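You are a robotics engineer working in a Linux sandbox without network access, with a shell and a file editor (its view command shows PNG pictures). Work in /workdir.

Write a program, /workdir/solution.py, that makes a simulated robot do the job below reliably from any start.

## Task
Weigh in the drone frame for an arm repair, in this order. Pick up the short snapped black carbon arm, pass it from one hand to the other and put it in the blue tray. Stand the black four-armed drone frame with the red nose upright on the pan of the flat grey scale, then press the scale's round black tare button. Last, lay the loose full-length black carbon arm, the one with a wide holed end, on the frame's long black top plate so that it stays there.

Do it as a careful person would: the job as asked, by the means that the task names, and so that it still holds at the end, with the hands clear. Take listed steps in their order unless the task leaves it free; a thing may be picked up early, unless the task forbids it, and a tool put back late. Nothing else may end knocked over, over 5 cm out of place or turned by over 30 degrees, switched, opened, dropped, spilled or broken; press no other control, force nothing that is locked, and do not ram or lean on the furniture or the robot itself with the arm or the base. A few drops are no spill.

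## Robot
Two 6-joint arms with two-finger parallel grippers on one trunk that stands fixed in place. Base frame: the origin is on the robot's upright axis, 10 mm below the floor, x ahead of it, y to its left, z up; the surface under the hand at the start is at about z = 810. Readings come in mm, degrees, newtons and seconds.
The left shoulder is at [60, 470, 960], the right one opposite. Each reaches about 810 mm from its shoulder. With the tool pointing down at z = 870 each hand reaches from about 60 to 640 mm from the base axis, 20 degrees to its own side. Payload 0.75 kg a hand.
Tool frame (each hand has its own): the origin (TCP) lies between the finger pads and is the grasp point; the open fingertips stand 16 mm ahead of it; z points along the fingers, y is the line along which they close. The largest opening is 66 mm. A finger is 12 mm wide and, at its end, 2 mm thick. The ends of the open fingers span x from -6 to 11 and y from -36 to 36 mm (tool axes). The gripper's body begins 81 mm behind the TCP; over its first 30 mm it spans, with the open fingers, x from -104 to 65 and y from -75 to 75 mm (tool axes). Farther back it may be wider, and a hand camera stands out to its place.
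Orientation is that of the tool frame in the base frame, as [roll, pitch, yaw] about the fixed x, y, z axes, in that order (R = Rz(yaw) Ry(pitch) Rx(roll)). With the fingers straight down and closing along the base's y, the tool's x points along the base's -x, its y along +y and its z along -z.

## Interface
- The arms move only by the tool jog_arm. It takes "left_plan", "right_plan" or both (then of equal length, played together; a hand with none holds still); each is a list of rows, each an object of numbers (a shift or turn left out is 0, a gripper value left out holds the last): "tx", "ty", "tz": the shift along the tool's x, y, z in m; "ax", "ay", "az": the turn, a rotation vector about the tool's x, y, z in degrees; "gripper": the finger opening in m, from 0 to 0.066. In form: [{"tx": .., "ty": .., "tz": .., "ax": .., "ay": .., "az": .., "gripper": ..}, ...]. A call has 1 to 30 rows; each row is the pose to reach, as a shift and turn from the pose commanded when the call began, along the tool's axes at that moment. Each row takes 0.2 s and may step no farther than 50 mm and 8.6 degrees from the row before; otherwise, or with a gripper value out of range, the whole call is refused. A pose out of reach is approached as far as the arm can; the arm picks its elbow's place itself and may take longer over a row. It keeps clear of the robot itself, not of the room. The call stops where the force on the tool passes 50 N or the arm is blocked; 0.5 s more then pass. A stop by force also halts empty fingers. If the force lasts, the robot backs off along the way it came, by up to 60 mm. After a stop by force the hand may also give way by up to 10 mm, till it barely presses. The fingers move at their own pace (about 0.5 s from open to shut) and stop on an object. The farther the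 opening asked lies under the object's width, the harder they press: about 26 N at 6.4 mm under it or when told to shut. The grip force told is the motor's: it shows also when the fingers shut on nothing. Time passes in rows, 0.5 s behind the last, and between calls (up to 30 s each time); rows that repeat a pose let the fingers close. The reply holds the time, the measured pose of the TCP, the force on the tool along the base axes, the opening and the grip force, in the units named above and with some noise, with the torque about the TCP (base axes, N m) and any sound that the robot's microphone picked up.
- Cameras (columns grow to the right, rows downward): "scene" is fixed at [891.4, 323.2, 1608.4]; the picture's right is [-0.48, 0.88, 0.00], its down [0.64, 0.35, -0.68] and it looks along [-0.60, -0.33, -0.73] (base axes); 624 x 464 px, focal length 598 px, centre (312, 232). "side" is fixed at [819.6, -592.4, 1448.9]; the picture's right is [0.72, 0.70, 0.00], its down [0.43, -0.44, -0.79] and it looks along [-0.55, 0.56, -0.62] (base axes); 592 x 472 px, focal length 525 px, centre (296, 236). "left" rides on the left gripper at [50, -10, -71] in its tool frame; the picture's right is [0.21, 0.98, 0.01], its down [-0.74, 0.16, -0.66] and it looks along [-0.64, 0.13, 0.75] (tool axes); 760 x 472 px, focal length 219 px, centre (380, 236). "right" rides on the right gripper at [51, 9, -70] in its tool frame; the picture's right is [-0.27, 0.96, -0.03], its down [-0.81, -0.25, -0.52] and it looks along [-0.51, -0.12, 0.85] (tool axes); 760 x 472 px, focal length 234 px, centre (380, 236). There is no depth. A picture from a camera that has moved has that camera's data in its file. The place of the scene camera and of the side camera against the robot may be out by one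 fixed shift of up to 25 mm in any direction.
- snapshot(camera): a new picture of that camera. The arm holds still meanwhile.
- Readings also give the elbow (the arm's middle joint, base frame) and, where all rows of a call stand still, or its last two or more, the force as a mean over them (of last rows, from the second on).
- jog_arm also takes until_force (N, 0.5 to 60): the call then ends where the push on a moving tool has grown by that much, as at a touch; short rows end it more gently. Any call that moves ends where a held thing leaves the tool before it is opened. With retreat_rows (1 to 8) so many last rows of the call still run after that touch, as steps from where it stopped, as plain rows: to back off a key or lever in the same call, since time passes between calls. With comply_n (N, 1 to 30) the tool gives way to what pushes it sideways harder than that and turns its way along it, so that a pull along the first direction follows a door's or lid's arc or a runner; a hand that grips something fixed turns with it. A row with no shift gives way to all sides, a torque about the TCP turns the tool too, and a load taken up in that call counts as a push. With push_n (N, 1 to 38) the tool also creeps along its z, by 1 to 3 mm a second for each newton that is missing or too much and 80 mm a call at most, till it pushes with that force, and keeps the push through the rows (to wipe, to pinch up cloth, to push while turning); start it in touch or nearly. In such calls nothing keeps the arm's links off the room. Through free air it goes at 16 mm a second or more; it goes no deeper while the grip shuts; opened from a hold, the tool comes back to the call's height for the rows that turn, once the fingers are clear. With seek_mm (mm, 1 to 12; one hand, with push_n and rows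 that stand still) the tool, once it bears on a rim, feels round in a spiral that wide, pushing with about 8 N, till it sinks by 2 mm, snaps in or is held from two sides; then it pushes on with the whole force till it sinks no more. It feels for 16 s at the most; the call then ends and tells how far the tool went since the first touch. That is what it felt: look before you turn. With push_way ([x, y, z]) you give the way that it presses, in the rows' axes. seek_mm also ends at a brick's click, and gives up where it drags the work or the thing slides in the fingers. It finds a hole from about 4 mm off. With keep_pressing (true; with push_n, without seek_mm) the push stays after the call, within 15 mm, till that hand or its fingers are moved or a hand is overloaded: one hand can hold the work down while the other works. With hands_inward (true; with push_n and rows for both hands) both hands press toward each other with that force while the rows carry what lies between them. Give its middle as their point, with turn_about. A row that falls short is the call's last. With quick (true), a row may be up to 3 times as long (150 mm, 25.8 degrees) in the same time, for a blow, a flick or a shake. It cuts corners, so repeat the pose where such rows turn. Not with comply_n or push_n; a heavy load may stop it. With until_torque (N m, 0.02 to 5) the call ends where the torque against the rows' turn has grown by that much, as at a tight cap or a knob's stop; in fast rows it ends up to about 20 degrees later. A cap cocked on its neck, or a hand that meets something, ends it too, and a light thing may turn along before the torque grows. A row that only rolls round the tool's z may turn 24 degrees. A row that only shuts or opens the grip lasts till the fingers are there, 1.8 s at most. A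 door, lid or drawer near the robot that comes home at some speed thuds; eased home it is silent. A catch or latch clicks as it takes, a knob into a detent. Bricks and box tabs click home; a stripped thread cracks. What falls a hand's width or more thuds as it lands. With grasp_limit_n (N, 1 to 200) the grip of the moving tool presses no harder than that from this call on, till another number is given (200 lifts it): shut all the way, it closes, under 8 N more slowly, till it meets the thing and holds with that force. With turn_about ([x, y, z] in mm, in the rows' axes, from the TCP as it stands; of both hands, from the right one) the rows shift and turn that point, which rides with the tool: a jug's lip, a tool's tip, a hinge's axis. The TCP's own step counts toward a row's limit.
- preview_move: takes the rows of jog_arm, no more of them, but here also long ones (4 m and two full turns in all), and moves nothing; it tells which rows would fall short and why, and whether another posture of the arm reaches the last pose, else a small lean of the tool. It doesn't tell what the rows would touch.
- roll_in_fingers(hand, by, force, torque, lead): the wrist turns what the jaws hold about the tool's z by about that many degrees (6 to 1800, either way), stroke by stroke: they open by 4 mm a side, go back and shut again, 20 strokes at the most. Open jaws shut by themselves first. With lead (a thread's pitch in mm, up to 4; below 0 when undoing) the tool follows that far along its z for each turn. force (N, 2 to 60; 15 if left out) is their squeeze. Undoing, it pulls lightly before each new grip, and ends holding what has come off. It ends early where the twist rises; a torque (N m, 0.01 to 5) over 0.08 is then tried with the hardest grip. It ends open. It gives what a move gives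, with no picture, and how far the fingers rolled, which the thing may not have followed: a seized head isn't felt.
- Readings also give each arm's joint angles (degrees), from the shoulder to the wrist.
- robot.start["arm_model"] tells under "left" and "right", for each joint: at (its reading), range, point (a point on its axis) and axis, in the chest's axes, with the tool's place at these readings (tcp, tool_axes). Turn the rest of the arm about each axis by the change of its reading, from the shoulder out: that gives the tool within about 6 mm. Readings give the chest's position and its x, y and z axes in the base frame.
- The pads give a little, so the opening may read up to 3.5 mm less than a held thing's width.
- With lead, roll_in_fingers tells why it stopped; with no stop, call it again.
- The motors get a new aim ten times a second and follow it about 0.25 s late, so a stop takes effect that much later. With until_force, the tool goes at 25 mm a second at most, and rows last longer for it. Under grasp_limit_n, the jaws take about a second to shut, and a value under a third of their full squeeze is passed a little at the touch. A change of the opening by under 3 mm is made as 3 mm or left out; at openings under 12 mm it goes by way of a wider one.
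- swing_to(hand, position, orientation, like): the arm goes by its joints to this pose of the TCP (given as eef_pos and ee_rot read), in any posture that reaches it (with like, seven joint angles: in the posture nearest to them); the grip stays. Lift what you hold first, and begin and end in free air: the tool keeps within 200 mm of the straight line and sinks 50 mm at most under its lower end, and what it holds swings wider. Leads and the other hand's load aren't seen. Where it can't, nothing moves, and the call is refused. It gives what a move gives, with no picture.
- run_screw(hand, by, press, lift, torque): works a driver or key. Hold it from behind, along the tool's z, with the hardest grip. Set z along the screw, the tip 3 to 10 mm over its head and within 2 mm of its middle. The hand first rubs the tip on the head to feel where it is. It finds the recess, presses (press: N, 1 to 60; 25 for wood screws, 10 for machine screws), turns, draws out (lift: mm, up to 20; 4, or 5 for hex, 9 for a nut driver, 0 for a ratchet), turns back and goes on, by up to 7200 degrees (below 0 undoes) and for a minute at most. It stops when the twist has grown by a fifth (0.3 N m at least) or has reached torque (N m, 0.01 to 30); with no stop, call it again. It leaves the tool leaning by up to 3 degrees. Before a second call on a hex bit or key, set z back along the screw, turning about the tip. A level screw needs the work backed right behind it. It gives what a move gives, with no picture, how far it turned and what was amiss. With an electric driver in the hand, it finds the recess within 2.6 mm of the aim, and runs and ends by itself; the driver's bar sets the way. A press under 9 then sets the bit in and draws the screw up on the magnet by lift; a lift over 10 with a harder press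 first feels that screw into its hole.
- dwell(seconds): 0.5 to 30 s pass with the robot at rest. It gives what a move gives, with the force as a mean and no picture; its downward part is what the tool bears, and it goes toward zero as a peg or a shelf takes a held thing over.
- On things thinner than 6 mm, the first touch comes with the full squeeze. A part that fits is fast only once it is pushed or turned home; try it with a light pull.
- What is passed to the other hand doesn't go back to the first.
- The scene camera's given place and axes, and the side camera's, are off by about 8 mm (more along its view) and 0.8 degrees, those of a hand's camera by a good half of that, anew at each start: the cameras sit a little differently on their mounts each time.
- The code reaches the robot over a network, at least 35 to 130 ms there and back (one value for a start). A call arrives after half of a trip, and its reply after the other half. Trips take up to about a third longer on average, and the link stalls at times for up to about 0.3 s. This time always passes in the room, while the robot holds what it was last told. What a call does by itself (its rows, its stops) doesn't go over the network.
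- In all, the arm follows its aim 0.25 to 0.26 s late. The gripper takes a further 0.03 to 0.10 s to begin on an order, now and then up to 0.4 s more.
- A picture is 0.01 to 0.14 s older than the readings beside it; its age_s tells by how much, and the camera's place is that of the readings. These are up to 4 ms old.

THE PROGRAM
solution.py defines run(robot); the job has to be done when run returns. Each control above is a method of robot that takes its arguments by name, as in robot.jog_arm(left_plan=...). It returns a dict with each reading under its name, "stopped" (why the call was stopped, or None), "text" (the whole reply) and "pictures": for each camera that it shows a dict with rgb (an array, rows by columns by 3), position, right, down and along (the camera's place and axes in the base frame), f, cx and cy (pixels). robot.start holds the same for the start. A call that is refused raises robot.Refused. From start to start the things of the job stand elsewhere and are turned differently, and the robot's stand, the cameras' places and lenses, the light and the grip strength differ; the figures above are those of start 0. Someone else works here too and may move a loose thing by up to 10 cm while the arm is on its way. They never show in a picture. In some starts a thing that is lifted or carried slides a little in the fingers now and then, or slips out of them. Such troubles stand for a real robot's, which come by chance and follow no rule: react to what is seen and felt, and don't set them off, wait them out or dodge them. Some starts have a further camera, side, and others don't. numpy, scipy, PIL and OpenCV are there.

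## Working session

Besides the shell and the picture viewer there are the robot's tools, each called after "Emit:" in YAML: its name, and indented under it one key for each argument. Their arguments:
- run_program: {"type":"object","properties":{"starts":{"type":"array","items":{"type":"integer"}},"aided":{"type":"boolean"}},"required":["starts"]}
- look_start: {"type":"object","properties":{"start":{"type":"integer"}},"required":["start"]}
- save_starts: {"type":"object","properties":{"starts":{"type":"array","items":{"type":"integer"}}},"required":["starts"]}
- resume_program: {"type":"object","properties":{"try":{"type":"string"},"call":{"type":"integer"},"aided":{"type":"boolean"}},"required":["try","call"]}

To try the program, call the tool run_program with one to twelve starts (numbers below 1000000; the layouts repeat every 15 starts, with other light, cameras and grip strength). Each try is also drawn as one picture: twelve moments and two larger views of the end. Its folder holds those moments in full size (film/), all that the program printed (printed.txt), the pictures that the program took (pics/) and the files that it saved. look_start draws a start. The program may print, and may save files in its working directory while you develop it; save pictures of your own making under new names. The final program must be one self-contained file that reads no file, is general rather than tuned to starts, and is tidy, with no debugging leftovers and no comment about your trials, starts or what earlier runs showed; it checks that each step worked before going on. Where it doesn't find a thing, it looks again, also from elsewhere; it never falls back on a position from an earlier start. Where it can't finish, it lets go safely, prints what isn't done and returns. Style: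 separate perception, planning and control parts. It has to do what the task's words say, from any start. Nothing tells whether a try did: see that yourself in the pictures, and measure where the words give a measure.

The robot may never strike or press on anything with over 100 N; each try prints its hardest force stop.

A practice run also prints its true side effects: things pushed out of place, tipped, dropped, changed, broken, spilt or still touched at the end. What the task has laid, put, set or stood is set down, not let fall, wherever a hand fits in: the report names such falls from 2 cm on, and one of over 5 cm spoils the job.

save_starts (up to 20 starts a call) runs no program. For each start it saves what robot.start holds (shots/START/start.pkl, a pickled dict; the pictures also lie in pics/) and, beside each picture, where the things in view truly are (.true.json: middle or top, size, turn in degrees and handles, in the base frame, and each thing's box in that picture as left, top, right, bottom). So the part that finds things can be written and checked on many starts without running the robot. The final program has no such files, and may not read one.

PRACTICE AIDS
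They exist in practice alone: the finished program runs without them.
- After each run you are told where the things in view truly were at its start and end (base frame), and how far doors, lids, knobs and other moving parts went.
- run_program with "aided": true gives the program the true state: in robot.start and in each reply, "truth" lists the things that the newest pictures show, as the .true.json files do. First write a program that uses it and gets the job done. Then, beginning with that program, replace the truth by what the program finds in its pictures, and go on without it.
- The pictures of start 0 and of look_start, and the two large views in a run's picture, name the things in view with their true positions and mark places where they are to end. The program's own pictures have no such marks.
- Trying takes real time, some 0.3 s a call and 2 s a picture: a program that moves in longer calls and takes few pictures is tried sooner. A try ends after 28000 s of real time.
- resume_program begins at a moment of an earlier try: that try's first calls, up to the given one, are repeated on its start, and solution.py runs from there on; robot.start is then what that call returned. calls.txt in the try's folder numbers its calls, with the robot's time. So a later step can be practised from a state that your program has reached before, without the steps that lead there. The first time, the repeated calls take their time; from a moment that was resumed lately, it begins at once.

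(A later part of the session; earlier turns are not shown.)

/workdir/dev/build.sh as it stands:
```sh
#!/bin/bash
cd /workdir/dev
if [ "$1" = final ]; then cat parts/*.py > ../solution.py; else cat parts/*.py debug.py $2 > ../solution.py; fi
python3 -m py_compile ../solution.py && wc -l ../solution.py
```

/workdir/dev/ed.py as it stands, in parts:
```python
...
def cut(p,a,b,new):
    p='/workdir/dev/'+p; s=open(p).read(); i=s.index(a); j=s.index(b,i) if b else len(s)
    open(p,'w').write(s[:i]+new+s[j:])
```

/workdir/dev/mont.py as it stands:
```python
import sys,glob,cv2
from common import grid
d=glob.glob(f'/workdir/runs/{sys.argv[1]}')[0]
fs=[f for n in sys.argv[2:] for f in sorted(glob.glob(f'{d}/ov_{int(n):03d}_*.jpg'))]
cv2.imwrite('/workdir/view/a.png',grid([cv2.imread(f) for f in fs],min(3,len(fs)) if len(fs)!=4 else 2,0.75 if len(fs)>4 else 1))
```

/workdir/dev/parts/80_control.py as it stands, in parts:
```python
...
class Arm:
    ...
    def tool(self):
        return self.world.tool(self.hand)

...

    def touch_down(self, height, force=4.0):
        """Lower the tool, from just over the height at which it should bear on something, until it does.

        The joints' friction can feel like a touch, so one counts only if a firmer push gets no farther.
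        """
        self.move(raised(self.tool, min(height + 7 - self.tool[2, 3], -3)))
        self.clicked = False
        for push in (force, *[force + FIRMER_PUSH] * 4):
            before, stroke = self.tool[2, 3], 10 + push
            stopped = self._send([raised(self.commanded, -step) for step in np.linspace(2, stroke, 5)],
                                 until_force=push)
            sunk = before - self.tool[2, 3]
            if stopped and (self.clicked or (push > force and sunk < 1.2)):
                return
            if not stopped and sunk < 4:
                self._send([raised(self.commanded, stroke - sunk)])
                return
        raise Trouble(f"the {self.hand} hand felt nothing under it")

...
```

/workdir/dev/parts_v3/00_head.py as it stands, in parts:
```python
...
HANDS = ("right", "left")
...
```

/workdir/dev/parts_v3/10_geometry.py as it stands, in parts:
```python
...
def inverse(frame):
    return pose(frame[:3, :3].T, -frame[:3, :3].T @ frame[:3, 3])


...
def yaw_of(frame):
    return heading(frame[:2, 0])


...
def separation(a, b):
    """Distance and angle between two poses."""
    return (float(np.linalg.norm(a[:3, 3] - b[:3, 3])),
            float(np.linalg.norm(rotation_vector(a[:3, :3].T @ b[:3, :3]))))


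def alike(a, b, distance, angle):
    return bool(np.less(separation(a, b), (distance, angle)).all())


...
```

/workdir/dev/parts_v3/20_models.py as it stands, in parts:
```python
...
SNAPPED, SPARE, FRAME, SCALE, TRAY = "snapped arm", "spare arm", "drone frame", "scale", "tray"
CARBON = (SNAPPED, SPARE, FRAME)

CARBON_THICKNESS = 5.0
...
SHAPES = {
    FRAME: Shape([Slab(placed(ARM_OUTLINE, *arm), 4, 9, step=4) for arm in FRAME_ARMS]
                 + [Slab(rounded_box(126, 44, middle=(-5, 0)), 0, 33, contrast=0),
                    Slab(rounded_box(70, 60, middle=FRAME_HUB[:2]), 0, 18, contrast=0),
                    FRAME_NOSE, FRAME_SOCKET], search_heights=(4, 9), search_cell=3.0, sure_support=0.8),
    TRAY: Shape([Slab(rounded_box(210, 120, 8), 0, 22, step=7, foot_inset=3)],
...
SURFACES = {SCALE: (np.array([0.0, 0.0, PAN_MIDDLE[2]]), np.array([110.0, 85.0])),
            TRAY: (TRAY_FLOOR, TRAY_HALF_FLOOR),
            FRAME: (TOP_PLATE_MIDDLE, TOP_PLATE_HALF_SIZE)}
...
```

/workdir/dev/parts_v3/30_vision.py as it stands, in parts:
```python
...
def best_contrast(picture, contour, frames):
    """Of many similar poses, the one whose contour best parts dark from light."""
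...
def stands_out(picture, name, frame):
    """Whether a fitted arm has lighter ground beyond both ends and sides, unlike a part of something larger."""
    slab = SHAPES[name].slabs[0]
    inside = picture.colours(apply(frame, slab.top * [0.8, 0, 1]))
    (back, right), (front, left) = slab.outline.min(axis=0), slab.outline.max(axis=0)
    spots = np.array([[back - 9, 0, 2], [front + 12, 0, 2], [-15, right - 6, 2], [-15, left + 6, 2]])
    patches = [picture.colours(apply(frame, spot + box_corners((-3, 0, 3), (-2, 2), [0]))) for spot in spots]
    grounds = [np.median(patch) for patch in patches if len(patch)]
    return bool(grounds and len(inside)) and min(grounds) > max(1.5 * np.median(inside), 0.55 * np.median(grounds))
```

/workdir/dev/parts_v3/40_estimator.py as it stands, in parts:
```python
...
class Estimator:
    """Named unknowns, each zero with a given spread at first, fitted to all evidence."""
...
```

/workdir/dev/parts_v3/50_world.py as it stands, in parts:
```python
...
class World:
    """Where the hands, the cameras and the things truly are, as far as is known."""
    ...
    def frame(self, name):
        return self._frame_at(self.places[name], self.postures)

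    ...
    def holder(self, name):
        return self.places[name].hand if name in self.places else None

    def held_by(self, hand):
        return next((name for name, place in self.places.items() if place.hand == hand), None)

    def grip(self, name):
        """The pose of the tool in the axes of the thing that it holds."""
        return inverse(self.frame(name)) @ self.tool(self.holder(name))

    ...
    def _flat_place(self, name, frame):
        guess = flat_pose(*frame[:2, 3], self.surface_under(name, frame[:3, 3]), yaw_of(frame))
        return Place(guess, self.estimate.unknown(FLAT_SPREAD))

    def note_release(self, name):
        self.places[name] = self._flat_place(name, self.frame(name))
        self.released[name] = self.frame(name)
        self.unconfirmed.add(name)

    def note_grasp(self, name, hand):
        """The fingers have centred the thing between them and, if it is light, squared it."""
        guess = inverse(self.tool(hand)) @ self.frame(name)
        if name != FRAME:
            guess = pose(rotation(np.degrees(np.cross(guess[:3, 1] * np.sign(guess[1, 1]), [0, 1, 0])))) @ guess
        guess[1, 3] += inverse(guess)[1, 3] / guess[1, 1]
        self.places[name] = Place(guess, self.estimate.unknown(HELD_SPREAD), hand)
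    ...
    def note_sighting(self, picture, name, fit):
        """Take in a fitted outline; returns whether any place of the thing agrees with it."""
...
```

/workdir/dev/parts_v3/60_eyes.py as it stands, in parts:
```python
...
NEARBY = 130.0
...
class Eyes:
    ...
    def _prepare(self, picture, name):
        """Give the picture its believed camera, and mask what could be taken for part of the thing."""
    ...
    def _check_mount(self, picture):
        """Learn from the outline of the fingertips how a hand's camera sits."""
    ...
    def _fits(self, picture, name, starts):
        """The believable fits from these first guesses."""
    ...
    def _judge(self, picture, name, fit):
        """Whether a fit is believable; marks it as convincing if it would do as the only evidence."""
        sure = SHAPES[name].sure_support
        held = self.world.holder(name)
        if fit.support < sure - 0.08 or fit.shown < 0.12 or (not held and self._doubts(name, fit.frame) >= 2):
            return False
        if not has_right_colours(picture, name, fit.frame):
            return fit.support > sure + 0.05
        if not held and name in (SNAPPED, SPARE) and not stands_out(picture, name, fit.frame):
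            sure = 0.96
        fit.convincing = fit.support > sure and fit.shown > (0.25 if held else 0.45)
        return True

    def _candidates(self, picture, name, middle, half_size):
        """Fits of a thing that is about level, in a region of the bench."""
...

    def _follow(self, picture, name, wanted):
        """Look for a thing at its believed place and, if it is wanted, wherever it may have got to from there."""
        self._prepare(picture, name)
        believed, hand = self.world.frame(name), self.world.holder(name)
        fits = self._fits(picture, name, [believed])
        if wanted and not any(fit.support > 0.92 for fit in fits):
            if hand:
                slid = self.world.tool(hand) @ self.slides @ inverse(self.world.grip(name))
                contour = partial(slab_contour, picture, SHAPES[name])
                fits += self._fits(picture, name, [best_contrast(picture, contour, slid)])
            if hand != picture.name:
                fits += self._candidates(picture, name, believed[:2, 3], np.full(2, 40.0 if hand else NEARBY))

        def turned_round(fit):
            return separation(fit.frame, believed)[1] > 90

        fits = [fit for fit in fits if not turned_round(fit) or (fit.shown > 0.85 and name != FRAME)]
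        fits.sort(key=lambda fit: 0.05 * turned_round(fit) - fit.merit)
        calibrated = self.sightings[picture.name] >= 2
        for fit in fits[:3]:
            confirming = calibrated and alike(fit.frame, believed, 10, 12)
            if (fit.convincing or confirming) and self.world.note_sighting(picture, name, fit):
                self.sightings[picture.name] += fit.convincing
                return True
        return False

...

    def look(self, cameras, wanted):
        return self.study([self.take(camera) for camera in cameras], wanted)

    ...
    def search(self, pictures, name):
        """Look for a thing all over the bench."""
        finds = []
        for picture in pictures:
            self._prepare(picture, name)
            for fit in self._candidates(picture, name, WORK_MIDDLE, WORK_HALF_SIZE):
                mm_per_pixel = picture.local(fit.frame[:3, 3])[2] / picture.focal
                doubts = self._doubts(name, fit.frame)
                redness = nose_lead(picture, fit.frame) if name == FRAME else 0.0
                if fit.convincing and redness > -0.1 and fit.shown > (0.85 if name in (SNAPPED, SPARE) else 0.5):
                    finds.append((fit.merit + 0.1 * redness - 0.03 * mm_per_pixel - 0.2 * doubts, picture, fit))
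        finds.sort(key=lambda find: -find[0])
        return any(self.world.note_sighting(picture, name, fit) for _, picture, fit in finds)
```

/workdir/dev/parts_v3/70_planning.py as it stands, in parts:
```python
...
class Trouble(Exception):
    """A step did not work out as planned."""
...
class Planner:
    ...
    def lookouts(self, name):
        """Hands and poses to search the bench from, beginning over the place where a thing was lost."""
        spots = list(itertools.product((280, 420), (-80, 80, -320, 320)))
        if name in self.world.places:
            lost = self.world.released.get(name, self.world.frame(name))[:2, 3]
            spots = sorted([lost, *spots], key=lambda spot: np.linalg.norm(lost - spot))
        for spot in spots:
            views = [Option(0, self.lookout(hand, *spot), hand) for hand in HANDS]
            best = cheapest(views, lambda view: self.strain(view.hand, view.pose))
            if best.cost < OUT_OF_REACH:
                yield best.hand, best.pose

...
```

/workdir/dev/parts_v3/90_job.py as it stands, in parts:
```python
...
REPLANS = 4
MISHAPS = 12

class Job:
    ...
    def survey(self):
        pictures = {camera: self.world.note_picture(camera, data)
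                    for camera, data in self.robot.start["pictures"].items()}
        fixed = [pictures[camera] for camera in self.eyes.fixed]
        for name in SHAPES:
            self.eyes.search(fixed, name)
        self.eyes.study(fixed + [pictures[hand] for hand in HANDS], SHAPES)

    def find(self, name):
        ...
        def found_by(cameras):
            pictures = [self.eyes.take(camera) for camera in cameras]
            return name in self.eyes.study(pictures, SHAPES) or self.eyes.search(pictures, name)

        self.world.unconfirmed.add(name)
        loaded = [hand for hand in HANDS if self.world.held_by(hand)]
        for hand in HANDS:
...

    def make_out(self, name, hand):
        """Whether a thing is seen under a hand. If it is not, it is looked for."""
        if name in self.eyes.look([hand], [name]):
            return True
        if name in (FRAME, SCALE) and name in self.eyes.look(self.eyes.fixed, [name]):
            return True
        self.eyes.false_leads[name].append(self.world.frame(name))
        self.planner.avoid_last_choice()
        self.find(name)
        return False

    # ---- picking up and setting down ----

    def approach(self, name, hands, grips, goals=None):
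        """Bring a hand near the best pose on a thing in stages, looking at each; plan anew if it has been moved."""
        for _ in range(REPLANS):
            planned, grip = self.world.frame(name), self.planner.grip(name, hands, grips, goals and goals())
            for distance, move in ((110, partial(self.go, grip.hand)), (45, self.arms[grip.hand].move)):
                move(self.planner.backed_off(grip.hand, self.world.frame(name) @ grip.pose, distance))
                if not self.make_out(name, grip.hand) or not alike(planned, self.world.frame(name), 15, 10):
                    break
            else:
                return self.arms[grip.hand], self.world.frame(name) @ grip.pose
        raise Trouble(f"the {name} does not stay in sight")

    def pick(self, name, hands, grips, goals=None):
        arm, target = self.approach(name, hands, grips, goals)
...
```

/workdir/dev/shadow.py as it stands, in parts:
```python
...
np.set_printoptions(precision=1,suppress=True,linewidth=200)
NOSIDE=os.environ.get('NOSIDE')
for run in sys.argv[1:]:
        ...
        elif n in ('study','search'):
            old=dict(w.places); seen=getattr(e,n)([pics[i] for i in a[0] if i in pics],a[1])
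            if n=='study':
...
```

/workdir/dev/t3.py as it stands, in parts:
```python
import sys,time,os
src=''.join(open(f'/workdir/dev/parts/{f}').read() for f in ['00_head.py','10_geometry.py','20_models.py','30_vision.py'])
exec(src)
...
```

View /workdir/view/a.png

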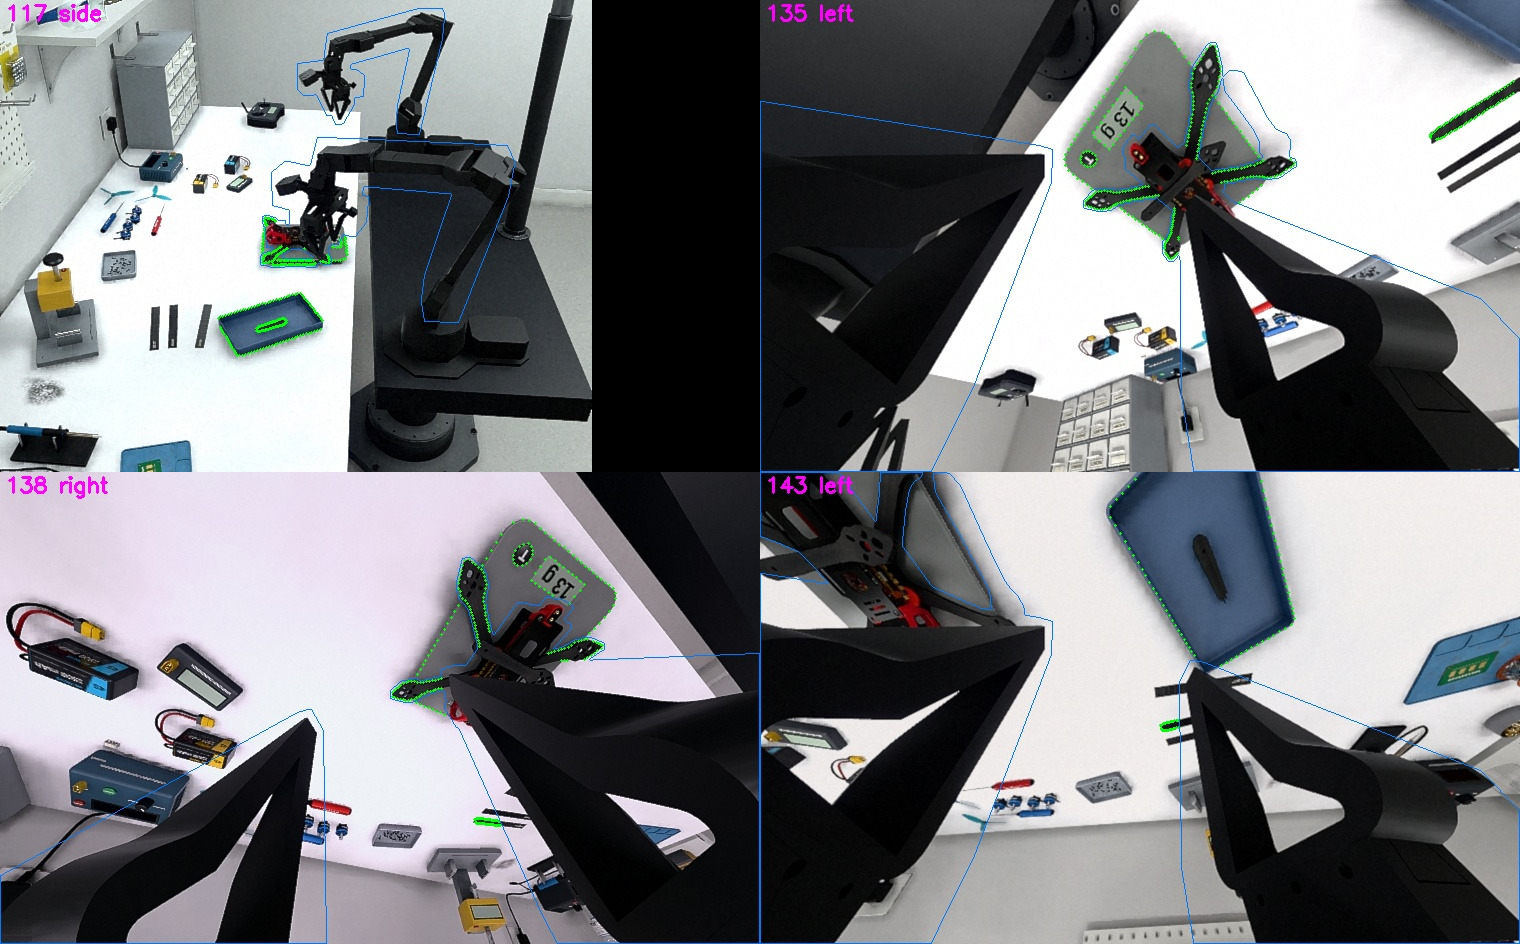

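```bash
cd /workdir/dev; cat ed.py; python3 - <<'E'
def sub(p,a,b):
    p='parts/'+p; s=open(p).read(); assert s.count(a)==1,(p,a,s.count(a)); open(p,'w').write(s.replace(a,b))
sub('20_models.py','CARBON = (SNAPPED, SPARE, FRAME)\n','PIECES = (SNAPPED, SPARE)\nCARBON = (*PIECES, FRAME)\n')
sub('30_vision.py','''    grounds = [np.median(patch) for patch in patches if len(patch)]
    return bool(grounds and len(inside)) and min(grounds) > max(1.5 * np.median(inside), 0.55 * np.median(grounds))
''','''    if not all(len(patch) for patch in [inside, *patches[:2]]):
        return False
    grounds = [np.median(patch) for patch in patches if len(patch)]
    return min(grounds) > max(1.5 * np.median(inside), 0.55 * np.median(grounds))
''')
sub('50_world.py','''    def note_release(self, name):
        self.places[name] = self._flat_place(name, self.frame(name))
        self.released[name] = self.frame(name)
        self.unconfirmed.add(name)
''','''    def note_release(self, name):
        self.places[name] = self._flat_place(name, self.frame(name))
        self.released[name] = self.frame(name)
        self.unconfirmed.add(name)

    def note_loss(self, name):
        """A thing is not at its believed place. If it was let go somewhere, that is the best guess again."""
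        if name in self.released and not self.holder(name):
            self.places[name] = self._flat_place(name, self.released[name])
        self.unconfirmed.add(name)
''')
sub('60_eyes.py','name in (SNAPPED, SPARE) and not stands_out','name in PIECES and not stands_out')
sub('60_eyes.py','(0.85 if name in (SNAPPED, SPARE) else 0.5)','(0.85 if name in PIECES else 0.5)')
s=open('parts/60_eyes.py').read()
a=s.index('    def _follow'); b=s.index('    def look(')
s=s[:a]+'''    def _fits_nearby(self, picture, name, seen):
        """Fits of a thing that has slid in the fingers or been moved.

        Much resembles a loose piece, so that is sought only if it is lost, or not seen though its place is in view.
        """
        believed, hand = self.world.frame(name), self.world.holder(name)
        contour = partial(slab_contour, picture, SHAPES[name])
        fits = []
        if hand:
            slid = self.world.tool(hand) @ self.slides @ inverse(self.world.grip(name))
            fits += self._fits(picture, name, [best_contrast(picture, contour, slid)])
        gone = not seen and (name in self.world.unconfirmed or contour(believed)[2] > 0.5)
        if hand != picture.name and (hand or gone or name not in PIECES):
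            fits += self._candidates(picture, name, believed[:2, 3], np.full(2, 40.0 if hand else NEARBY))
        return fits

    def _follow(self, picture, name, wanted, seen):
        """Look for a thing at its believed place and, if it is wanted, wherever it may have got to from there."""
        self._prepare(picture, name)
        believed = self.world.frame(name)
        fits = self._fits(picture, name, [believed])
        if wanted and not any(fit.support > 0.92 for fit in fits):
            fits += self._fits_nearby(picture, name, seen)

        def turned_round(fit):
            return separation(fit.frame, believed)[1] > 90

        fits = [fit for fit in fits if not turned_round(fit) or (fit.shown > 0.85 and name != FRAME)]
        fits.sort(key=lambda fit: 0.05 * (turned_round(fit) + separation(fit.frame, believed)[0] / NEARBY) - fit.merit)
        calibrated = self.sightings[picture.name] >= 2
        for fit in fits[:3]:
            confirming = calibrated and alike(fit.frame, believed, 10, 12)
            if (fit.convincing or confirming) and self.world.note_sighting(picture, name, fit):
                self.sightings[picture.name] += fit.convincing
                return True
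        return False

    def study(self, pictures, wanted):
        """Measure what the pictures show, searching nearby for the wanted things; returns those seen."""
        seen = set()
        for picture in pictures:
            self._check_mount(picture)
            for name in SHAPES:
                if name in self.world.places and self._follow(picture, name, name in wanted, name in seen):
                    seen.add(name)
        return seen

'''+s[b:]
open('parts/60_eyes.py','w').write(s)
sub('70_planning.py',"lost = self.world.released.get(name, self.world.frame(name))[:2, 3]","lost = self.world.frame(name)[:2, 3]")
sub('90_job.py','''        self.eyes.study(fixed + [pictures[hand] for hand in HANDS], SHAPES)
''','''        for picture in fixed + [pictures[hand] for hand in HANDS]:
            self.eyes.study([picture], SHAPES)
''')
sub('90_job.py','''            return name in self.eyes.study(pictures, SHAPES) or self.eyes.search(pictures, name)

        self.world.unconfirmed.add(name)
''','''            return name in self.eyes.study(pictures, [name, *SURFACES]) or self.eyes.search(pictures, name)

        self.world.note_loss(name)
''')
sub('80_control.py','''    def touch_down(self, height, force=4.0):
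        """Lower the tool, from just over the height at which it should bear on something, until it does.

        The joints' friction can feel like a touch, so one counts only if a firmer push gets no farther.
        """
''','''    def touch_down(self, height, force=4.0):
        """Lower the tool, from just over the height at which it should bear on something, until it does.

        The joints' friction can feel like a touch, so one counts only if a firmer push gets no farther.
        A load that stops where it should is spared that push.
        """
''')
sub('80_control.py','''            if stopped and (self.clicked or (push > force and sunk < 1.2)):
''','''            landed = self.world.held_by(self.hand) and self.tool[2, 3] < height + 2
            if stopped and (landed or self.clicked or (push > force and sunk < 1.2)):
''')
E
./build.sh; awk 'length>120{print FILENAME":"FNR": "length}' parts/*.py; cat sh2; cat faults.py; cat plan1.py
```

```text
def sub(p,*pairs):
    p='/workdir/dev/'+p; s=open(p).read()
    for a,b in zip(pairs[::2],pairs[1::2]):
        assert s.count(a)==1,(p,a,s.count(a)); s=s.replace(a,b)
    open(p,'w').write(s)
def cut(p,a,b,new):
    p='/workdir/dev/'+p; s=open(p).read(); i=s.index(a); j=s.index(b,i) if b else len(s)
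    open(p,'w').write(s[:i]+new+s[j:])
1904 ../solution.py
#!/bin/bash
cd /workdir/runs; L=$(ls -d $@); cd ../dev; echo $L | tr ' ' '\n' | OMP_NUM_THREADS=1 OPENBLAS_NUM_THREADS=1 xargs -P2 -n1 python3 shadow.py 2>&1 | sed 's/  */ /g'

_LAY = np.array([[350, -341, 417, -196], [464, -353, 351, -289], [486, -221, 445, -93], [383, -183, 340, -74], [384, -343, 351, -198], [508, -183, 303, -38], [444, -294, 365, -237], [334, -367, 456, -351], [299, -217, 374, -340], [402, -283, 274, -223], [334, -119, 487, -180], [448, -289, 300, -146], [358, -243, 438, -80], [341, 28, 458, 93], [417, -336, 388, -148]])

# faults: ('move', name, dx, dy, dyaw, step) wrong belief at the begin of a step; ('slip', nth carry, share); ('push',)
_F = []
def _sv(s, r):
    k = np.abs(_LAY - np.r_[s.world.frame(SNAPPED)[:2, 3], s.world.frame(SPARE)[:2, 3]]).sum(1).argmin()
    _F[:] = _PLAN.get(k, []); _J['carry'] = 0; _log('FAULTS', k, _F); print('FAULTS', _F)
    if ('noside',) in _F: s.eyes.fixed.remove('side')
_wrap(Job, 'survey', after=_sv)
def _mv(step):
    def f(s, *a):
        for x in list(_F):
            if x[0] == 'move' and x[5] == step and (step != 'set_down' or BEARER[a[0]] == x[1]) and (step != 'approach' or a[0] == x[1]):
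                _F.remove(x); _log('FAULT', x); w = s.world
                w.places[x[1]] = w._flat_place(x[1], shifted(w.frame(x[1]), [x[2], x[3], 0]) @ flat_pose(0, 0, 0, x[4]))
                w.estimate.spread[w.estimate.columns[w.places[x[1]].correction]] = [1.5, 1.5, .5, .4, .4, 1]
    return f
for _n in ('approach', 'set_down'): _wrap(Job, _n, before=_mv(_n))
_tr = Job.travel
def _travel(s, hand, target, height, gap=None):
    if s.world.held_by(hand):
        _J['carry'] += 1
        for x in list(_F):
            if x[0] == 'slip' and x[1] == (s.world.held_by(hand), bool(s.taker)):
                _F.remove(x); _log('FAULT', x); arm = s.arms[hand]; path = s.planner.route(hand, target)
                arm.follow(path[:max(1, int(x[2] * len(path)))])
                s.robot.jog_arm(**{hand + '_plan': [{'gripper': min(.066, arm.gap / 1000 + .014)}] * 3 + [{'gripper': 0.0}]})
    _tr(s, hand, target, height, gap)
Job.travel = _travel
def _push(s):
    if ('push',) in _F:
        _F.remove(('push',)); s.planner.nearer_goals = lambda: [Option(0, shifted(s.world.frame(FRAME), [60, 0, 0]))]
        try: s.draw_frame_nearer()
        finally: del s.planner.nearer_goals
_wrap(Job, 'stand_frame_on_scale', before=_push)
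_PLAN = {8: [('slip', (SNAPPED, True), .4), ('slip', (FRAME, True), .5)],
         3: [('slip', (SNAPPED, True), .6), ('slip', (FRAME, True), .3), ('slip', (SPARE, True), .3)],
         12: [('noside',), ('slip', (SNAPPED, False), .95), ('slip', (FRAME, True), .65), ('slip', (SPARE, True), .95)]}
```

```bash
cd /workdir/dev; python3 - <<'E'
from ed import *
cut('parts/90_job.py','    def make_out','    # ---- picking up','''    def make_out(self, name, hand):
        """See a thing under a hand. The large ones may be confirmed from afar."""
        if name in self.eyes.look([hand], [name]):
            return
        if name in PIECES or name not in self.eyes.look(self.eyes.fixed, [name]):
            self.eyes.false_leads[name].append(self.world.frame(name))
            self.world.note_loss(name)
            raise Trouble(f"the {name} is not where it was seen")

''')
sub('parts/90_job.py','''                if not self.make_out(name, grip.hand) or not alike(planned, self.world.frame(name), 15, 10):
''','''                self.make_out(name, grip.hand)
                if not alike(planned, self.world.frame(name), 15, 10):
''','''        raise Trouble(f"the {name} does not stay in sight")

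    def pick''','''        raise Trouble(f"the {name} does not stay in its place")

    def pick''','MISHAPS = 12','MISHAPS = 16')
sub('shadow.py',"seen=getattr(e,n)([pics[i] for i in a[0] if i in pics],a[1])","ps=[pics[i] for i in a[0] if i in pics]; seen=[e.study([p],a[1]) for p in ps] if n=='study' and calls==0 else getattr(e,n)(ps,a[1])")
E
./build.sh; cd ../runs; ls -d 0[12]*; cd ../dev; timeout 570 ./sh2 '020_*' '014_*' | cut -c1-420
```

```text
1903 ../solution.py
010_start2
010_start4
010_start6
010_start7
010_start8
010_start9
011_start9
012_start101
012_start102
012_start103
012_start104
012_start105
012_start106
012_start108
012_start110
012_start114
012_start115
013_start15
013_start17
013_start23
013_start25
014_start18
014_start23
014_start27
015_start2010
015_start2011
015_start2012
015_start2013
015_start2014
015_start2015
015_start2016
015_start2017
015_start2018
015_start2019
015_start2020
015_start2021
016_start2010
017_start2010
018_start2010
019_start2010
020_start3000
020_start3012
020_start3013
020_start3014
Traceback (most recent call last):
 File "/workdir/dev/shadow.py", line 23, in <module>
 for k,(n,a) in enumerate(events(run)):
 ~~~~~~^^^^^
 File "/workdir/dev/shadow.py", line 15, in events
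 with contextlib.redirect_stdout(io.StringIO()): ev=replay(run,9999,patch)['EV']
 ~~~~~~^^^^^^^^^^^^^^^^
 File "/workdir/dev/replay.py", line 29, in replay
 try: ns['run'](r)
 ~~~~~~~~~^^^
 File "/workdir/runs/014_start23/solution.py", line 1784, in run
 if job.advance():
 ~~~~~~~~~~~^^
 File "/workdir/runs/014_start23/solution.py", line 1753, in advance
 self.find(name)
 ~~~~~~~~~^^^^^^
 File "/workdir/runs/014_start23/solution.py", line 1587, in find
 self.park(hand)
 ~~~~~~~~~^^^^^^
 File "/workdir/runs/014_start23/solution.py", line 1554, in park
 self.travel(hand, rest, self.world.bench + TRAVEL_HEIGHT)
 ~~~~~~~~~~~^^^^^^^^^^^^^^^^^^^^^^^^^^^^^^^^^^^^^^^^^^^^^^
 File "/workdir/runs/014_start23/solution.py", line 1541, in travel
 arm.anchor()
 ~~~~~~~~~~^^
 File "/workdir/runs/014_start23/solution.py", line 1355, in anchor
 self.world.note_readings(self.robot.swing_to(hand=self.hand, position=told[:3, 3].tolist(),
 ~~~~~~~~~~~~~~~~~~~^^^^^^^^^^^^^^^^^^^^^^^^^^^^^^^^^^^^^^^^^^^^^^^
 File "/workdir/dev/replay.py", line 14, in call
 kind,rep=reps[R.n]; R.n+=1; assert kind==name,(R.n,kind,name)
 ^^^^^^^^^^
AssertionError: (34, 'jog_arm', 'swing_to')
Traceback (most recent call last):
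 File "/workdir/dev/shadow.py", line 23, in <module>
 for k,(n,a) in enumerate(events(run)):
 ~~~~~~^^^^^
 File "/workdir/dev/shadow.py", line 15, in events
 with contextlib.redirect_stdout(io.StringIO()): ev=replay(run,9999,patch)['EV']
 ~~~~~~^^^^^^^^^^^^^^^^
 File "/workdir/dev/replay.py", line 29, in replay
 try: ns['run'](r)
 ~~~~~~~~~^^^
 File "/workdir/runs/014_start18/solution.py", line 1784, in run
 if job.advance():
 ~~~~~~~~~~~^^
 File "/workdir/runs/014_start18/solution.py", line 1753, in advance
 self.find(name)
 ~~~~~~~~~^^^^^^
 File "/workdir/runs/014_start18/solution.py", line 1587, in find
 self.park(hand)
 ~~~~~~~~~^^^^^^
 File "/workdir/runs/014_start18/solution.py", line 1554, in park
 self.travel(hand, rest, self.world.bench + TRAVEL_HEIGHT)
 ~~~~~~~~~~~^^^^^^^^^^^^^^^^^^^^^^^^^^^^^^^^^^^^^^^^^^^^^^
 File "/workdir/runs/014_start18/solution.py", line 1541, in travel
 arm.anchor()
 ~~~~~~~~~~^^
 File "/workdir/runs/014_start18/solution.py", line 1355, in anchor
 self.world.note_readings(self.robot.swing_to(hand=self.hand, position=told[:3, 3].tolist(),
 ~~~~~~~~~~~~~~~~~~~^^^^^^^^^^^^^^^^^^^^^^^^^^^^^^^^^^^^^^^^^^^^^^^
 File "/workdir/dev/replay.py", line 14, in call
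 kind,rep=reps[R.n]; R.n+=1; assert kind==name,(R.n,kind,name)
 ^^^^^^^^^^
AssertionError: (37, 'jog_arm', 'swing_to')
Traceback (most recent call last):
 File "/workdir/dev/shadow.py", line 23, in <module>
 for k,(n,a) in enumerate(events(run)):
 ~~~~~~^^^^^
 File "/workdir/dev/shadow.py", line 15, in events
 with contextlib.redirect_stdout(io.StringIO()): ev=replay(run,9999,patch)['EV']
 ~~~~~~^^^^^^^^^^^^^^^^
 File "/workdir/dev/replay.py", line 29, in replay
 try: ns['run'](r)
 ~~~~~~~~~^^^
 File "/workdir/runs/014_start27/solution.py", line 1784, in run
 if job.advance():
 ~~~~~~~~~~~^^
 File "/workdir/runs/014_start27/solution.py", line 1755, in advance
 self.open_steps()[0][1]()
 ~~~~~~~~~~~~~~~~~~~~~~~^^
 File "/workdir/runs/014_start27/solution.py", line 1692, in put_snapped_arm_in_tray
 self.hand_over()
 ~~~~~~~~~~~~~~^^
 File "/workdir/runs/014_start27/solution.py", line 1670, in hand_over
 self.eyes.look([giver.hand], [SNAPPED])
 ~~~~~~~~~~~~~~^^^^^^^^^^^^^^^^^^^^^^^^^
 File "/workdir/runs/014_start27/solution.py", line 1027, in look
 return self.study([self.take(camera) for camera in cameras], wanted)
 ~~~~~~~~~^^^^^^^^
 File "/workdir/dev/replay.py", line 25, in take
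 ns['pic']=tk(s,c)
 ~~^^^^^
 File "/workdir/runs/014_start27/solution.py", line 922, in take
```

```bash
cd /workdir/dev; timeout 575 ./sh2 '020_*' '012_*' '010_*' | cut -c1-300
```

```text
(no output)
```

```bash
cd /workdir/dev; pkill -f shadow.py; sed -i "s/| sed 's/| sed -u 's/" sh2; sed -i "s/    for k,(n,a) in enumerate(events(run)):/    for k,(n,a) in enumerate(events(run)):\n        if calls>150: break/" shadow.py; nohup ./sh2 '020_*' '012_*' '010_*' > o1.txt 2>&1 & sleep 560; cut -c1-300 /workdir/dev/o1.txt
```

```text
2 [[0.4 0.6 3.3] dz [-0.3 -3.6]] [-1.4 1.3] 
4 [[-0.8 -0.9 0. ] dz [-1.6 -2.1]] 56:dr? [-2.2 2.2] 
7 15:sn? [[-1.5 -1.1 1.1] dz [-0.5 0.6]] [-0.6 1.8] 
6 0:tr* [[2.2 1.4 0.1] dz [0.3 0.1]] 39:tr* [-1.6 1.3] 
8 [[-2.3 0.2 1.7] dz [-1.7 -1.1]] 55:dr? [-1.6 2.3] 
9 [[0.5 0.4 1. ] dz [-1.1 -0.6]] [-0.5 0.7] 
101 18:sn? 23:sn? [[ 0. -0.9 0.2]] [-1.5 1.6] 
102 [[-0.2 2. 0.6]] [-2.1 1.9] 
103 [[-2.6 0.5 1.3]] [-2.3 2.6] 
104 [[-0.7 0. 0.1]] [-0.9 1.8] 
106 [[-0. -0.6 1.5]] [-0.4 1.9] 
105 5:sp* 5:sn* 13:sp* [[ 1.6 -0.7 1.1]] [-1.7 1.9] 
108 [[ 0.7 -0.5 1.7]] [-1.9 0.6] 
110 [[0.7 0.7 0.7]] [-1.6 1.4] 
114 [[-0.5 -1.8 0.7]] 51:dr? [-1.2 1. ] 
115 [[-0.3 3.3 1.5]] [-1.4 2.2] 
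3000 [[ 1.8 2. -1. ] dz [0. 0.2]] [-0.3 1.2] 
3013 [[-0. -3.6 -0.7] dz [6.7 5.3]] [-1.3 2. ] 
3014 [[-0.2 2.2 1.9] dz [-1.3 -1.4]] 86:dr* 101:dr* [-0.8 1.5] 
3012 [[-1.3 1.5 2.2] dz [-2.8 -0.7]] 113:tr* 117:dr* 119:sp? [-1.5 1.5] 
```

```bash
cd /workdir/dev; PARTS=parts_v3 ./sh2 012_start101 012_start105; grep -E "PIC|snapped arm (seen|NOT)|GRASP" ../runs/012_start101/log.txt | sed 's/  */ /g' | cut -c1-150 | sed -n 9,22p; grep -E "PIC" ../runs/012_start105/log.txt | sed 's/  */ /g' | cut -c1-250 | head -8; python3 mont.py 012_start101 15 18 22 23
```

```text
101 18:sn? 23:sn? [[ 0. -0.9 0.2]] [-1.5 1.6] 
105 5:sp* 5:sn* 13:sp* [[ 1.6 -0.7 1.1]] [-1.7 1.9] 
 snapped arm seen (444.2,-291.7,-0.2 y-61 t-0,0) true
 GRASP snapped arm 13.6
 #14 PIC right: sn 0.81/0.6/6
 snapped arm seen (445.1,-289.8,37.7 y-62 t-4,1) [ 1.9 -0.7 -2.4 -0.4 -3.8 1.5] true
 #18 PIC right: dr 0.98/0.3/5 sc 0.91/0.6/1 sn 0.90/0.6/6
 snapped arm seen (422.2,-27.5,51.0 y91 t-1,-2) [ 3.9 -0.3 -2.7 -0.8 -5.5 0.4] true
 #21 PIC left: fi 0.74/0 dr 0.97/0.7/1 sc 0.94/0.7/2 sp 0.98/0.9/1 sn 0.89/0.7/15
 snapped arm seen (424.1,-27.6,49.9 y90 t3,-3) [ 0.6 -0.9 -1. -2.2 -1.3 0.1] true
 #23 PIC right: dr 0.98/0.3/4 sc 0.91/0.6/1 sn 0.84/0.6/7
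 snapped arm seen (424.4,-27.5,49.7 y90 t3,-3) [ 1.2 -0.9 -1.2 -2.2 -1.9 -0.1] true
 #24 PIC left: fi 0.78/0 dr 0.96/0.5/1 sc 0.96/0.6/1 sp 0.99/0.7/3 sn 0.85/0.7/2
 snapped arm seen (424.6,-27.6,49.5 y90 t3,-4) [ 0.9 -0.9 -1.1 -2.5 -1.6 -0.3] true
 GRASP snapped arm 10.9
 #35 PIC scene: dr 0.98/1.0/1 tr 0.93/0.7/1 sc 0.89/1.0/5 sp 0.99/1.0/0 sn 0.98/0.7/1
 #0 PIC scene: dr* 0.98/1.0/1 sp* 0.99/1.0/0 dr 0.98/1.0/0 tr 0.98/0.9/2 sc 0.93/1.0/1 sp 0.99/1.0/0 sn 0.99/1.0/1
 #0 PIC side: tr* 0.99/1.0/0 sc* 0.92/1.0/0 sn* 0.97/1.0/2 dr 0.98/0.9/3 tr 0.99/1.0/0 sc 0.91/1.0/0 sp 0.98/1.0/0 sn 0.97/1.0/1
 #0 PIC right: fi 0.77/2 sp 0.98/0.9/2 sn 0.98/1.0/3
 #0 PIC left: fi 0.76/1 tr 0.97/0.5/0 sc* 0.72/0.6/5 sp 0.99/0.8/10 sn 0.96/0.9/2
PICK snapped arm
 #5 PIC right: fi 0.75/0 sn 0.94/1.0/9
 #7 PIC right: fi 0.75/0 sp 0.98/0.8/4 sn 0.94/1.0/2
 #13 PIC right: sc 0.99/0.2/3 sp 0.98/1.0/15 sn 0.97/0.6/1
```

View /workdir/view/a.png

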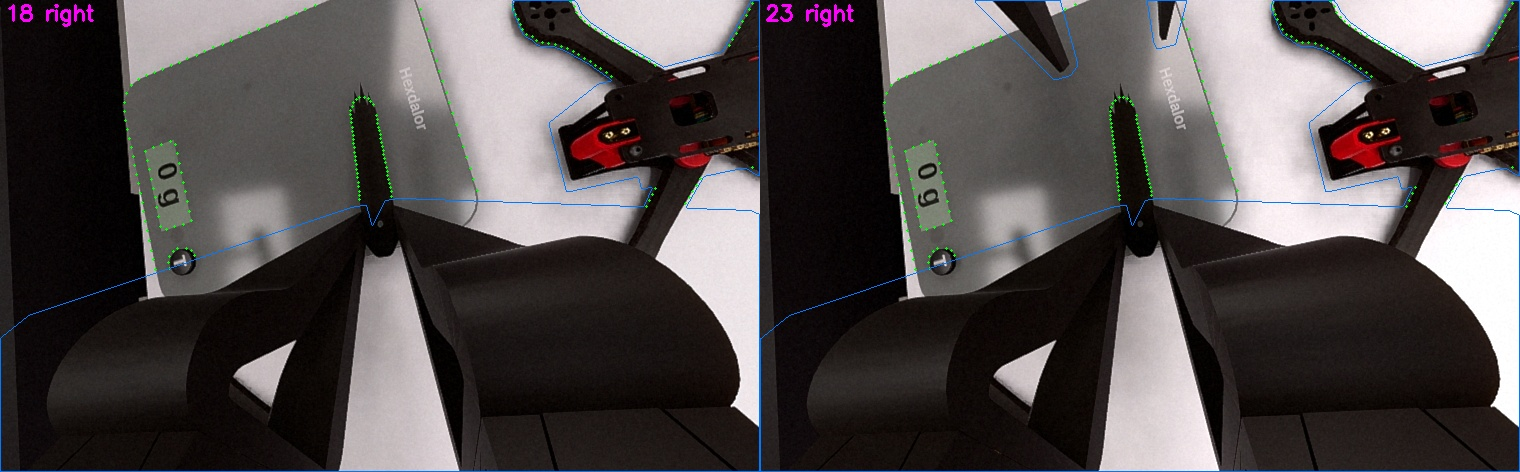

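```bash
cd /workdir/dev; python3 - <<'E'
from ed import *
sub('shadow.py',"NOSIDE=os.environ.get('NOSIDE')","""NOSIDE=os.environ.get('NOSIDE'); UPTO=int(os.environ.get('UPTO',150))
if os.environ.get('V'):
    S=[]; _s=Estimator.surprise
    Estimator.surprise=lambda s,e:(S.append(round(_s(s,e))),_s(s,e))[1]
    _n=World.note_sighting
    def ns(s,p,n,f):
        S.clear(); o=s.places.get(n); r=_n(s,p,n,f); T=s.frame(n) if n in s.places else f.frame
        print(calls,p.name,n[:4],r,'*' if s.places.get(n) is not o else '',f'{f.support:.2f}/{f.shown:.2f}',S,T[:3,3],round(yaw_of(T)),'fit',f.frame[:3,3],'bench',round(s.bench,1)); return r
    World.note_sighting=ns""","calls>150","calls>UPTO")
E
V=1 UPTO=14 python3 shadow.py 012_start105
```

```text
0 scene dron True * 0.98/1.00 [1] [ 664.8 -123.5  813.5] -4 fit [ 674.1 -117.6  814.1] bench 813.5
0 side tray True * 0.99/1.00 [0] [449.8 283.4 814.3] 164 fit [449.1 282.7 813.7] bench 814.3
0 side scal True * 0.92/1.00 [0] [433.  -69.2 815.4] -13 fit [434.8 -70.4 816.3] bench 815.4
0 scene spar True * 0.99/1.00 [0] [ 425.5 -188.   814.9] -5 fit [ 426.6 -187.1  815.1] bench 814.9
0 side snap True * 0.98/1.00 [0] [ 358.4 -341.2  814.3] -14 fit [ 357.7 -340.5  811.6] bench 814.3
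0 scene dron True  0.98/1.00 [0] [ 663.6 -124.4  814.9] -4 fit [ 664.6 -123.4  815. ] bench 814.9
0 scene tray True  0.98/0.89 [1] [447.5 282.  814.8] 163 fit [445.3 281.2 811.8] bench 814.8
0 scene scal True  0.93/0.95 [1] [430.8 -70.9 815.6] -13 fit [429.6 -69.  812.1] bench 815.6
0 scene spar True  0.99/1.00 [0] [ 426.  -194.9  815.6] -4 fit [ 426.1 -194.7  815.8] bench 815.6
0 scene snap True  0.99/1.00 [0] [ 358.7 -342.3  816.4] -14 fit [ 358.  -340.3  815.4] bench 816.5
0 side dron True  0.98/0.90 [2] [ 669.9 -128.7  815.8] -4 fit [ 670.2 -131.7  819.1] bench 815.9
0 side tray True  0.99/1.00 [0] [449.7 279.3 815.7] 163 fit [448.7 280.7 814.6] bench 815.8
0 side scal True  0.91/1.00 [0] [433.7 -71.  815.9] -13 fit [433.7 -71.1 816.1] bench 815.8
0 side spar True  0.98/1.00 [0] [ 429.4 -195.6  815.9] -4 fit [ 428.3 -194.9  813.9] bench 815.9
0 side snap True  0.98/1.00 [0] [ 361.1 -341.1  815.6] -14 fit [ 360.4 -340.7  814.7] bench 815.6
0 right spar True  0.98/0.90 [2] [ 428.8 -200.8  813.8] -4 fit [ 415.7 -222.3  803.9] bench 813.8
0 right snap True  0.98/1.00 [0] [ 359.8 -347.1  812.6] -14 fit [ 361.4 -346.8  809.4] bench 812.6
0 left tray True  0.97/0.50 [0] [444.2 274.7 812.3] 164 fit [436.4 273.3 813.6] bench 812.3
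0 left scal True  0.89/0.79 [2] [427.9 -75.5 811.2] -12 fit [428.7 -70.8 804.2] bench 810.9
0 left spar True  0.99/0.84 [2] [ 424.  -199.9  811.4] -4 fit [ 422.7 -197.   814.5] bench 811.4
0 left snap True  0.97/0.94 [1] [ 356.6 -345.8  811.7] -14 fit [ 356.1 -339.8  815.3] bench 811.8
5 right scal True  0.83/0.23 [1] [427.9 -74.8 811.3] -12 fit [421.4 -78.7 815. ] bench 811.0
5 right spar True * 0.98/1.00 [73, 4] [ 417.8 -194.9  810.6] -3 fit [ 418.3 -192.8  809. ] bench 810.7
5 right snap True * 0.96/1.00 [31, 0] [ 349.4 -340.4  810.7] -13 fit [ 349.8 -340.6  811.8] bench 810.7
7 right spar True  0.98/0.79 [4] [ 418.5 -195.   811.4] -3 fit [ 418.8 -194.6  811.7] bench 811.4
7 right snap True  0.96/1.00 [1] [ 350.9 -340.3  811.2] -13 fit [ 351.9 -340.3  812.5] bench 811.1
13 right scal True  0.99/0.17 [14] [428.8 -72.7 810.4] -12 fit [422.2 -69.4 807.6] bench 810.2
13 right spar True * 0.98/1.00 [59, 3] [ 425.7 -195.4  811.4] -3 fit [ 424.7 -196.6  812.3] bench 811.3
13 right snap True  0.99/0.66 [1] [ 356.4 -340.2  848.1] -14 fit [ 357.5 -340.1  850.9] bench 811.1
105  5:sp* 5:sn* 13:sp* [-0.9  0.6] 
```

```bash
cd /workdir/dev; python3 - <<'E'
from ed import *
sub('parts/60_eyes.py',"confirming = calibrated and alike(fit.frame, believed, 10, 12)","confirming = calibrated and alike(fit.frame, believed, 10, 12) and (wanted or fit.merit > 0.6)")
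E
UPTO=40 python3 shadow.py 012_start105; grep -h -B1 "spare arm seen" ../runs/0{10,12,16,20}_*/log.txt | grep -B1 -E ",(4[5-9]|5[0-5])\.[0-9] y" | grep -oE "sp\*? [^ ]+" | tr '\n' ' '; echo; grep -vE "^        miss| t[0-9]+ ([rl] n|anchor)" ../runs/014_start18/log.txt | sed 's/  */ /g' | cut -c1-150 | awk '/spare arm slipped/{f=1} f' | head -42
```

```text
105  [[0.4 2.2 2.5]] [-2.   1.5] {'snapped arm'}
sp 0.98/0.4/1 sp 0.98/0.4/1 sp 0.95/0.4/1 sp 0.97/0.5/3 sp 0.98/0.4/3 sp 0.98/0.4/2 sp 0.94/0.4/4 sp 0.98/0.4/2 sp 0.97/0.4/3 sp 0.96/0.3/5 sp 0.94/0.4/3 sp 0.96/0.4/2 sp 0.98/0.4/0 sp 0.98/0.4/3 sp 0.91/0.4/2 sp 0.94/0.3/4 sp 0.95/0.4/5 sp 0.89/0.3/1 sp 0.94/0.3/3 sp 0.88/0.4/1 sp 0.96/0.3/4 
TROUBLE the spare arm slipped out of the right hand
FIND spare arm
 #139 PIC scene: dr 0.92/1.0/1 tr 0.98/0.9/4 sc 0.90/0.7/5 sn 0.98/1.0/0
 #140 PIC side: dr 0.94/0.8/2 tr 0.99/1.0/1 sc 0.88/0.7/4 sn 0.98/1.0/0
LAY_SPARE_ARM_ON_FRAME
PICK spare arm
APPROACH spare arm
 plan spare arm left cost 18.5 (351.8,-47.8,15.9 y-154 t0,-7)
 #142 PIC left: dr 0.89/0.8/2 sc 0.80/0.6/1 sp 0.98/1.0/4
 spare arm seen (358.6,-46.8,0.0 y-154 t-0,-0) true [355. -41. 795. 800.] -154.0 0
 #144 PIC left: dr 0.91/0.6/1 sc 0.84/0.4/4 sp 0.98/1.0/4
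 spare arm seen (358.3,-47.0,0.0 y-154 t-0,-0) true [355. -41. 795. 800.] -154.0 0
 TOUCH miss 10.4
TROUBLE the left hand shut to 0 mm and so missed the spare arm
LAY_SPARE_ARM_ON_FRAME
PICK spare arm
APPROACH spare arm
 plan spare arm right cost 19.0 (344.8,-53.6,18.1 y-154 t-30,0)
 #158 PIC right: tr 0.98/0.2/1 sc* 0.84/0.6/39,13
 spare arm NOT SEEN (358.1,-46.9,-0.0 y-154 t-0,-0) true [359. -57. 795. 800.] -161.0 0
FIND spare arm
 #160 PIC scene: tr 0.98/0.9/4 sc 0.83/0.7/21 sn 0.98/1.0/0
 #161 PIC side: dr* 0.93/0.9/96,1 tr 0.99/1.0/1 sc 0.94/0.9/12 sn 0.98/1.0/0
 #163 PIC left: dr 0.82/0.6/3 tr 0.99/0.5/3 sc 0.94/0.8/5 sn 0.99/0.7/1
 #165 PIC left: dr 0.82/0.7/1 tr 0.99/0.5/2 sc 0.94/0.7/2 sn 0.99/0.4/0
 #167 PIC left: dr 0.72/0.5/2 tr 0.99/0.6/1 sc 0.92/0.8/4 sn 0.96/1.0/2
 #170 PIC right: dr 0.90/0.8/1 sc 0.94/0.7/5
 #173 PIC left: dr 0.78/0.4/16 tr 0.93/1.0/12 sc 0.84/0.7/8 sn 0.94/1.0/1
 #176 PIC right: dr 0.90/0.7/1 tr 0.97/0.7/1 sc 0.90/0.8/7 sn 0.99/1.0/0
 #179 PIC left: tr 0.99/0.8/2 sc 0.97/0.3/3 sn 0.99/1.0/5
 #181 PIC right: sc 0.92/0.5/3
 #183 PIC right: dr 0.97/0.5/4
TROUBLE the spare arm is nowhere to be seen
FIND spare arm
 #184 PIC scene: dr 0.89/0.9/2 tr 0.98/0.9/3 sc 0.89/0.9/3 sp* 0.99/0.5/1003,0 sn 0.98/1.0/0
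 #185 PIC side: dr 0.97/0.9/1 tr 0.99/1.0/1 sc 0.94/0.9/3 sp 0.99/0.7/0 sn 0.98/1.0/0
STAND_FRAME_ON_SCALE
PICK drone frame
APPROACH drone frame
 plan drone frame right cost 12.5 (473.5,-41.8,45.4 y-142 t-36,-4)
 #187 PIC right: dr 0.97/0.8/2 tr 0.99/0.7/1 sc 0.99/0.4/8 sn 0.98/1.0/2
 drone frame seen (475.1,-42.7,10.2 y-133 t-7,-2) true [470. -40. 795. 850.] 227.0 7
```

```bash
cd /workdir/dev; cat > plan1.py <<'E'
_PLAN = {0: [('move', SNAPPED, 60, -70, 40, 'approach'), ('move', TRAY, -40, 60, 20, 'set_down'), ('move', SPARE, -50, -80, -30, 'approach')],
         4: [('noside',), ('move', SNAPPED, -30, 10, 0, 'approach'), ('move', FRAME, -30, 80, 20, 'approach'), ('move', SCALE, 0, 90, -10, 'set_down'), ('move', SPARE, 30, 25, 0, 'approach')],
         7: [('slip', (SNAPPED, True), .5), ('move', SCALE, 40, -60, 15, 'approach'), ('slip', (SPARE, True), .2)]}
E
./build.sh dev "faults.py plan1.py"; (timeout 400 python3 mock.py 0 6 > o1.txt 2>&1 &); timeout 500 python3 t5.py 0 40 | awk '{print $1,$4,$5,$9,$10}' | tr '\n' ';'; cat o1.txt
```

```text
1942 ../solution.py
0 ri:rrcpn le:-rcp- 1.3 [];1 ri:rrcpn le:-rcpn 0.9 [];2 ri:----n le:rrcp- 1.6 [];3 ri:---pn le:rrcpn 0.7 [];4 ri:r-cpn le:-rcp- 1.1 [];5 ri:----n le:rrcp- 2.8 [];6 ri:---pn le:rrcpn 0.7 [];7 ri:r-cpn le:rrcp- 1.3 [];8 ri:rrcpn le:rrc-n 1.6 [];9 ri:---pn le:rrcpn 1.4 [];10 ri:--cpn le:rrc-n 1.8 [];11 ri:r--pn le:rrcpn 1.2 [];12 ri:r-cpn le:rrcpn 0.8 [];13 ri:--c-n le:rrcpn 1.7 [];14 ri:--cp- le:rrcpn 1.3 [];15 ri:rrcpn le:rrcp- 1.5 [];16 ri:r-cpn le:-rcpn 0.9 [];17 ri:r-cpn le:rrcp- 1.2 [];18 ri:-rcpn le:-rcpn 1.4 [];19 ri:rrcpn le:rrcpn 1.1 [];20 ri:----- le:rrcpn 2.1 [];21 ri:-r-pn le:-r-pn 1.5 [];22 ri:r-cpn le:rrcp- 2.1 [];23 ri:rrcpn le:rrcpn 0.9 [];24 ri:--cpn le:rrcp- 8.2 [];25 ri:--cpn le:rrcp- 1.0 [];26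 ri:--cpn le:-r--- 1.0 [];27 ri:--cpn le:rrcp- 1.0 [];28 ri:----n le:rrcpn 1.1 [];29 ri:r-cp- le:rrcpn 0.8 [];1030 ri:--cpn le:rrcpn 2.8 [];1031 ri:r-cpn le:rrc-- 0.7 [];20032 ri:-r-pn le:rrcp- 2.4 [];20033 ri:-rcpn le:rrcpn 0.7 [];300034 ri:rrcpn le:rrcpn 1.2 [];300035 ri:---pn le:rrcp- 1.6 [];777036 ri:r-cpn le:rrcp- 3.0 [];777037 ri:r-cpn le:rrc-n 1.1 [];999038 ri:-rcpn le:rrcpn 0.9 [];999039 ri:----n le:rrcpn 0.7 [];0  80 35 r:sn l:sn r:dr r:sp The job is done.
1  78 39 r:sn l:sn r:dr r:sp The job is done.
2  83 39 r:sn l:sn l:dr r:sp The job is done.
3  83 37 r:sn l:sn l:dr r:sp The job is done.
4  81 39 r:sn l:sn r:dr r:sp The job is done.
5  82 36 r:sn l:sn l:dr l:sp The job is done.
```

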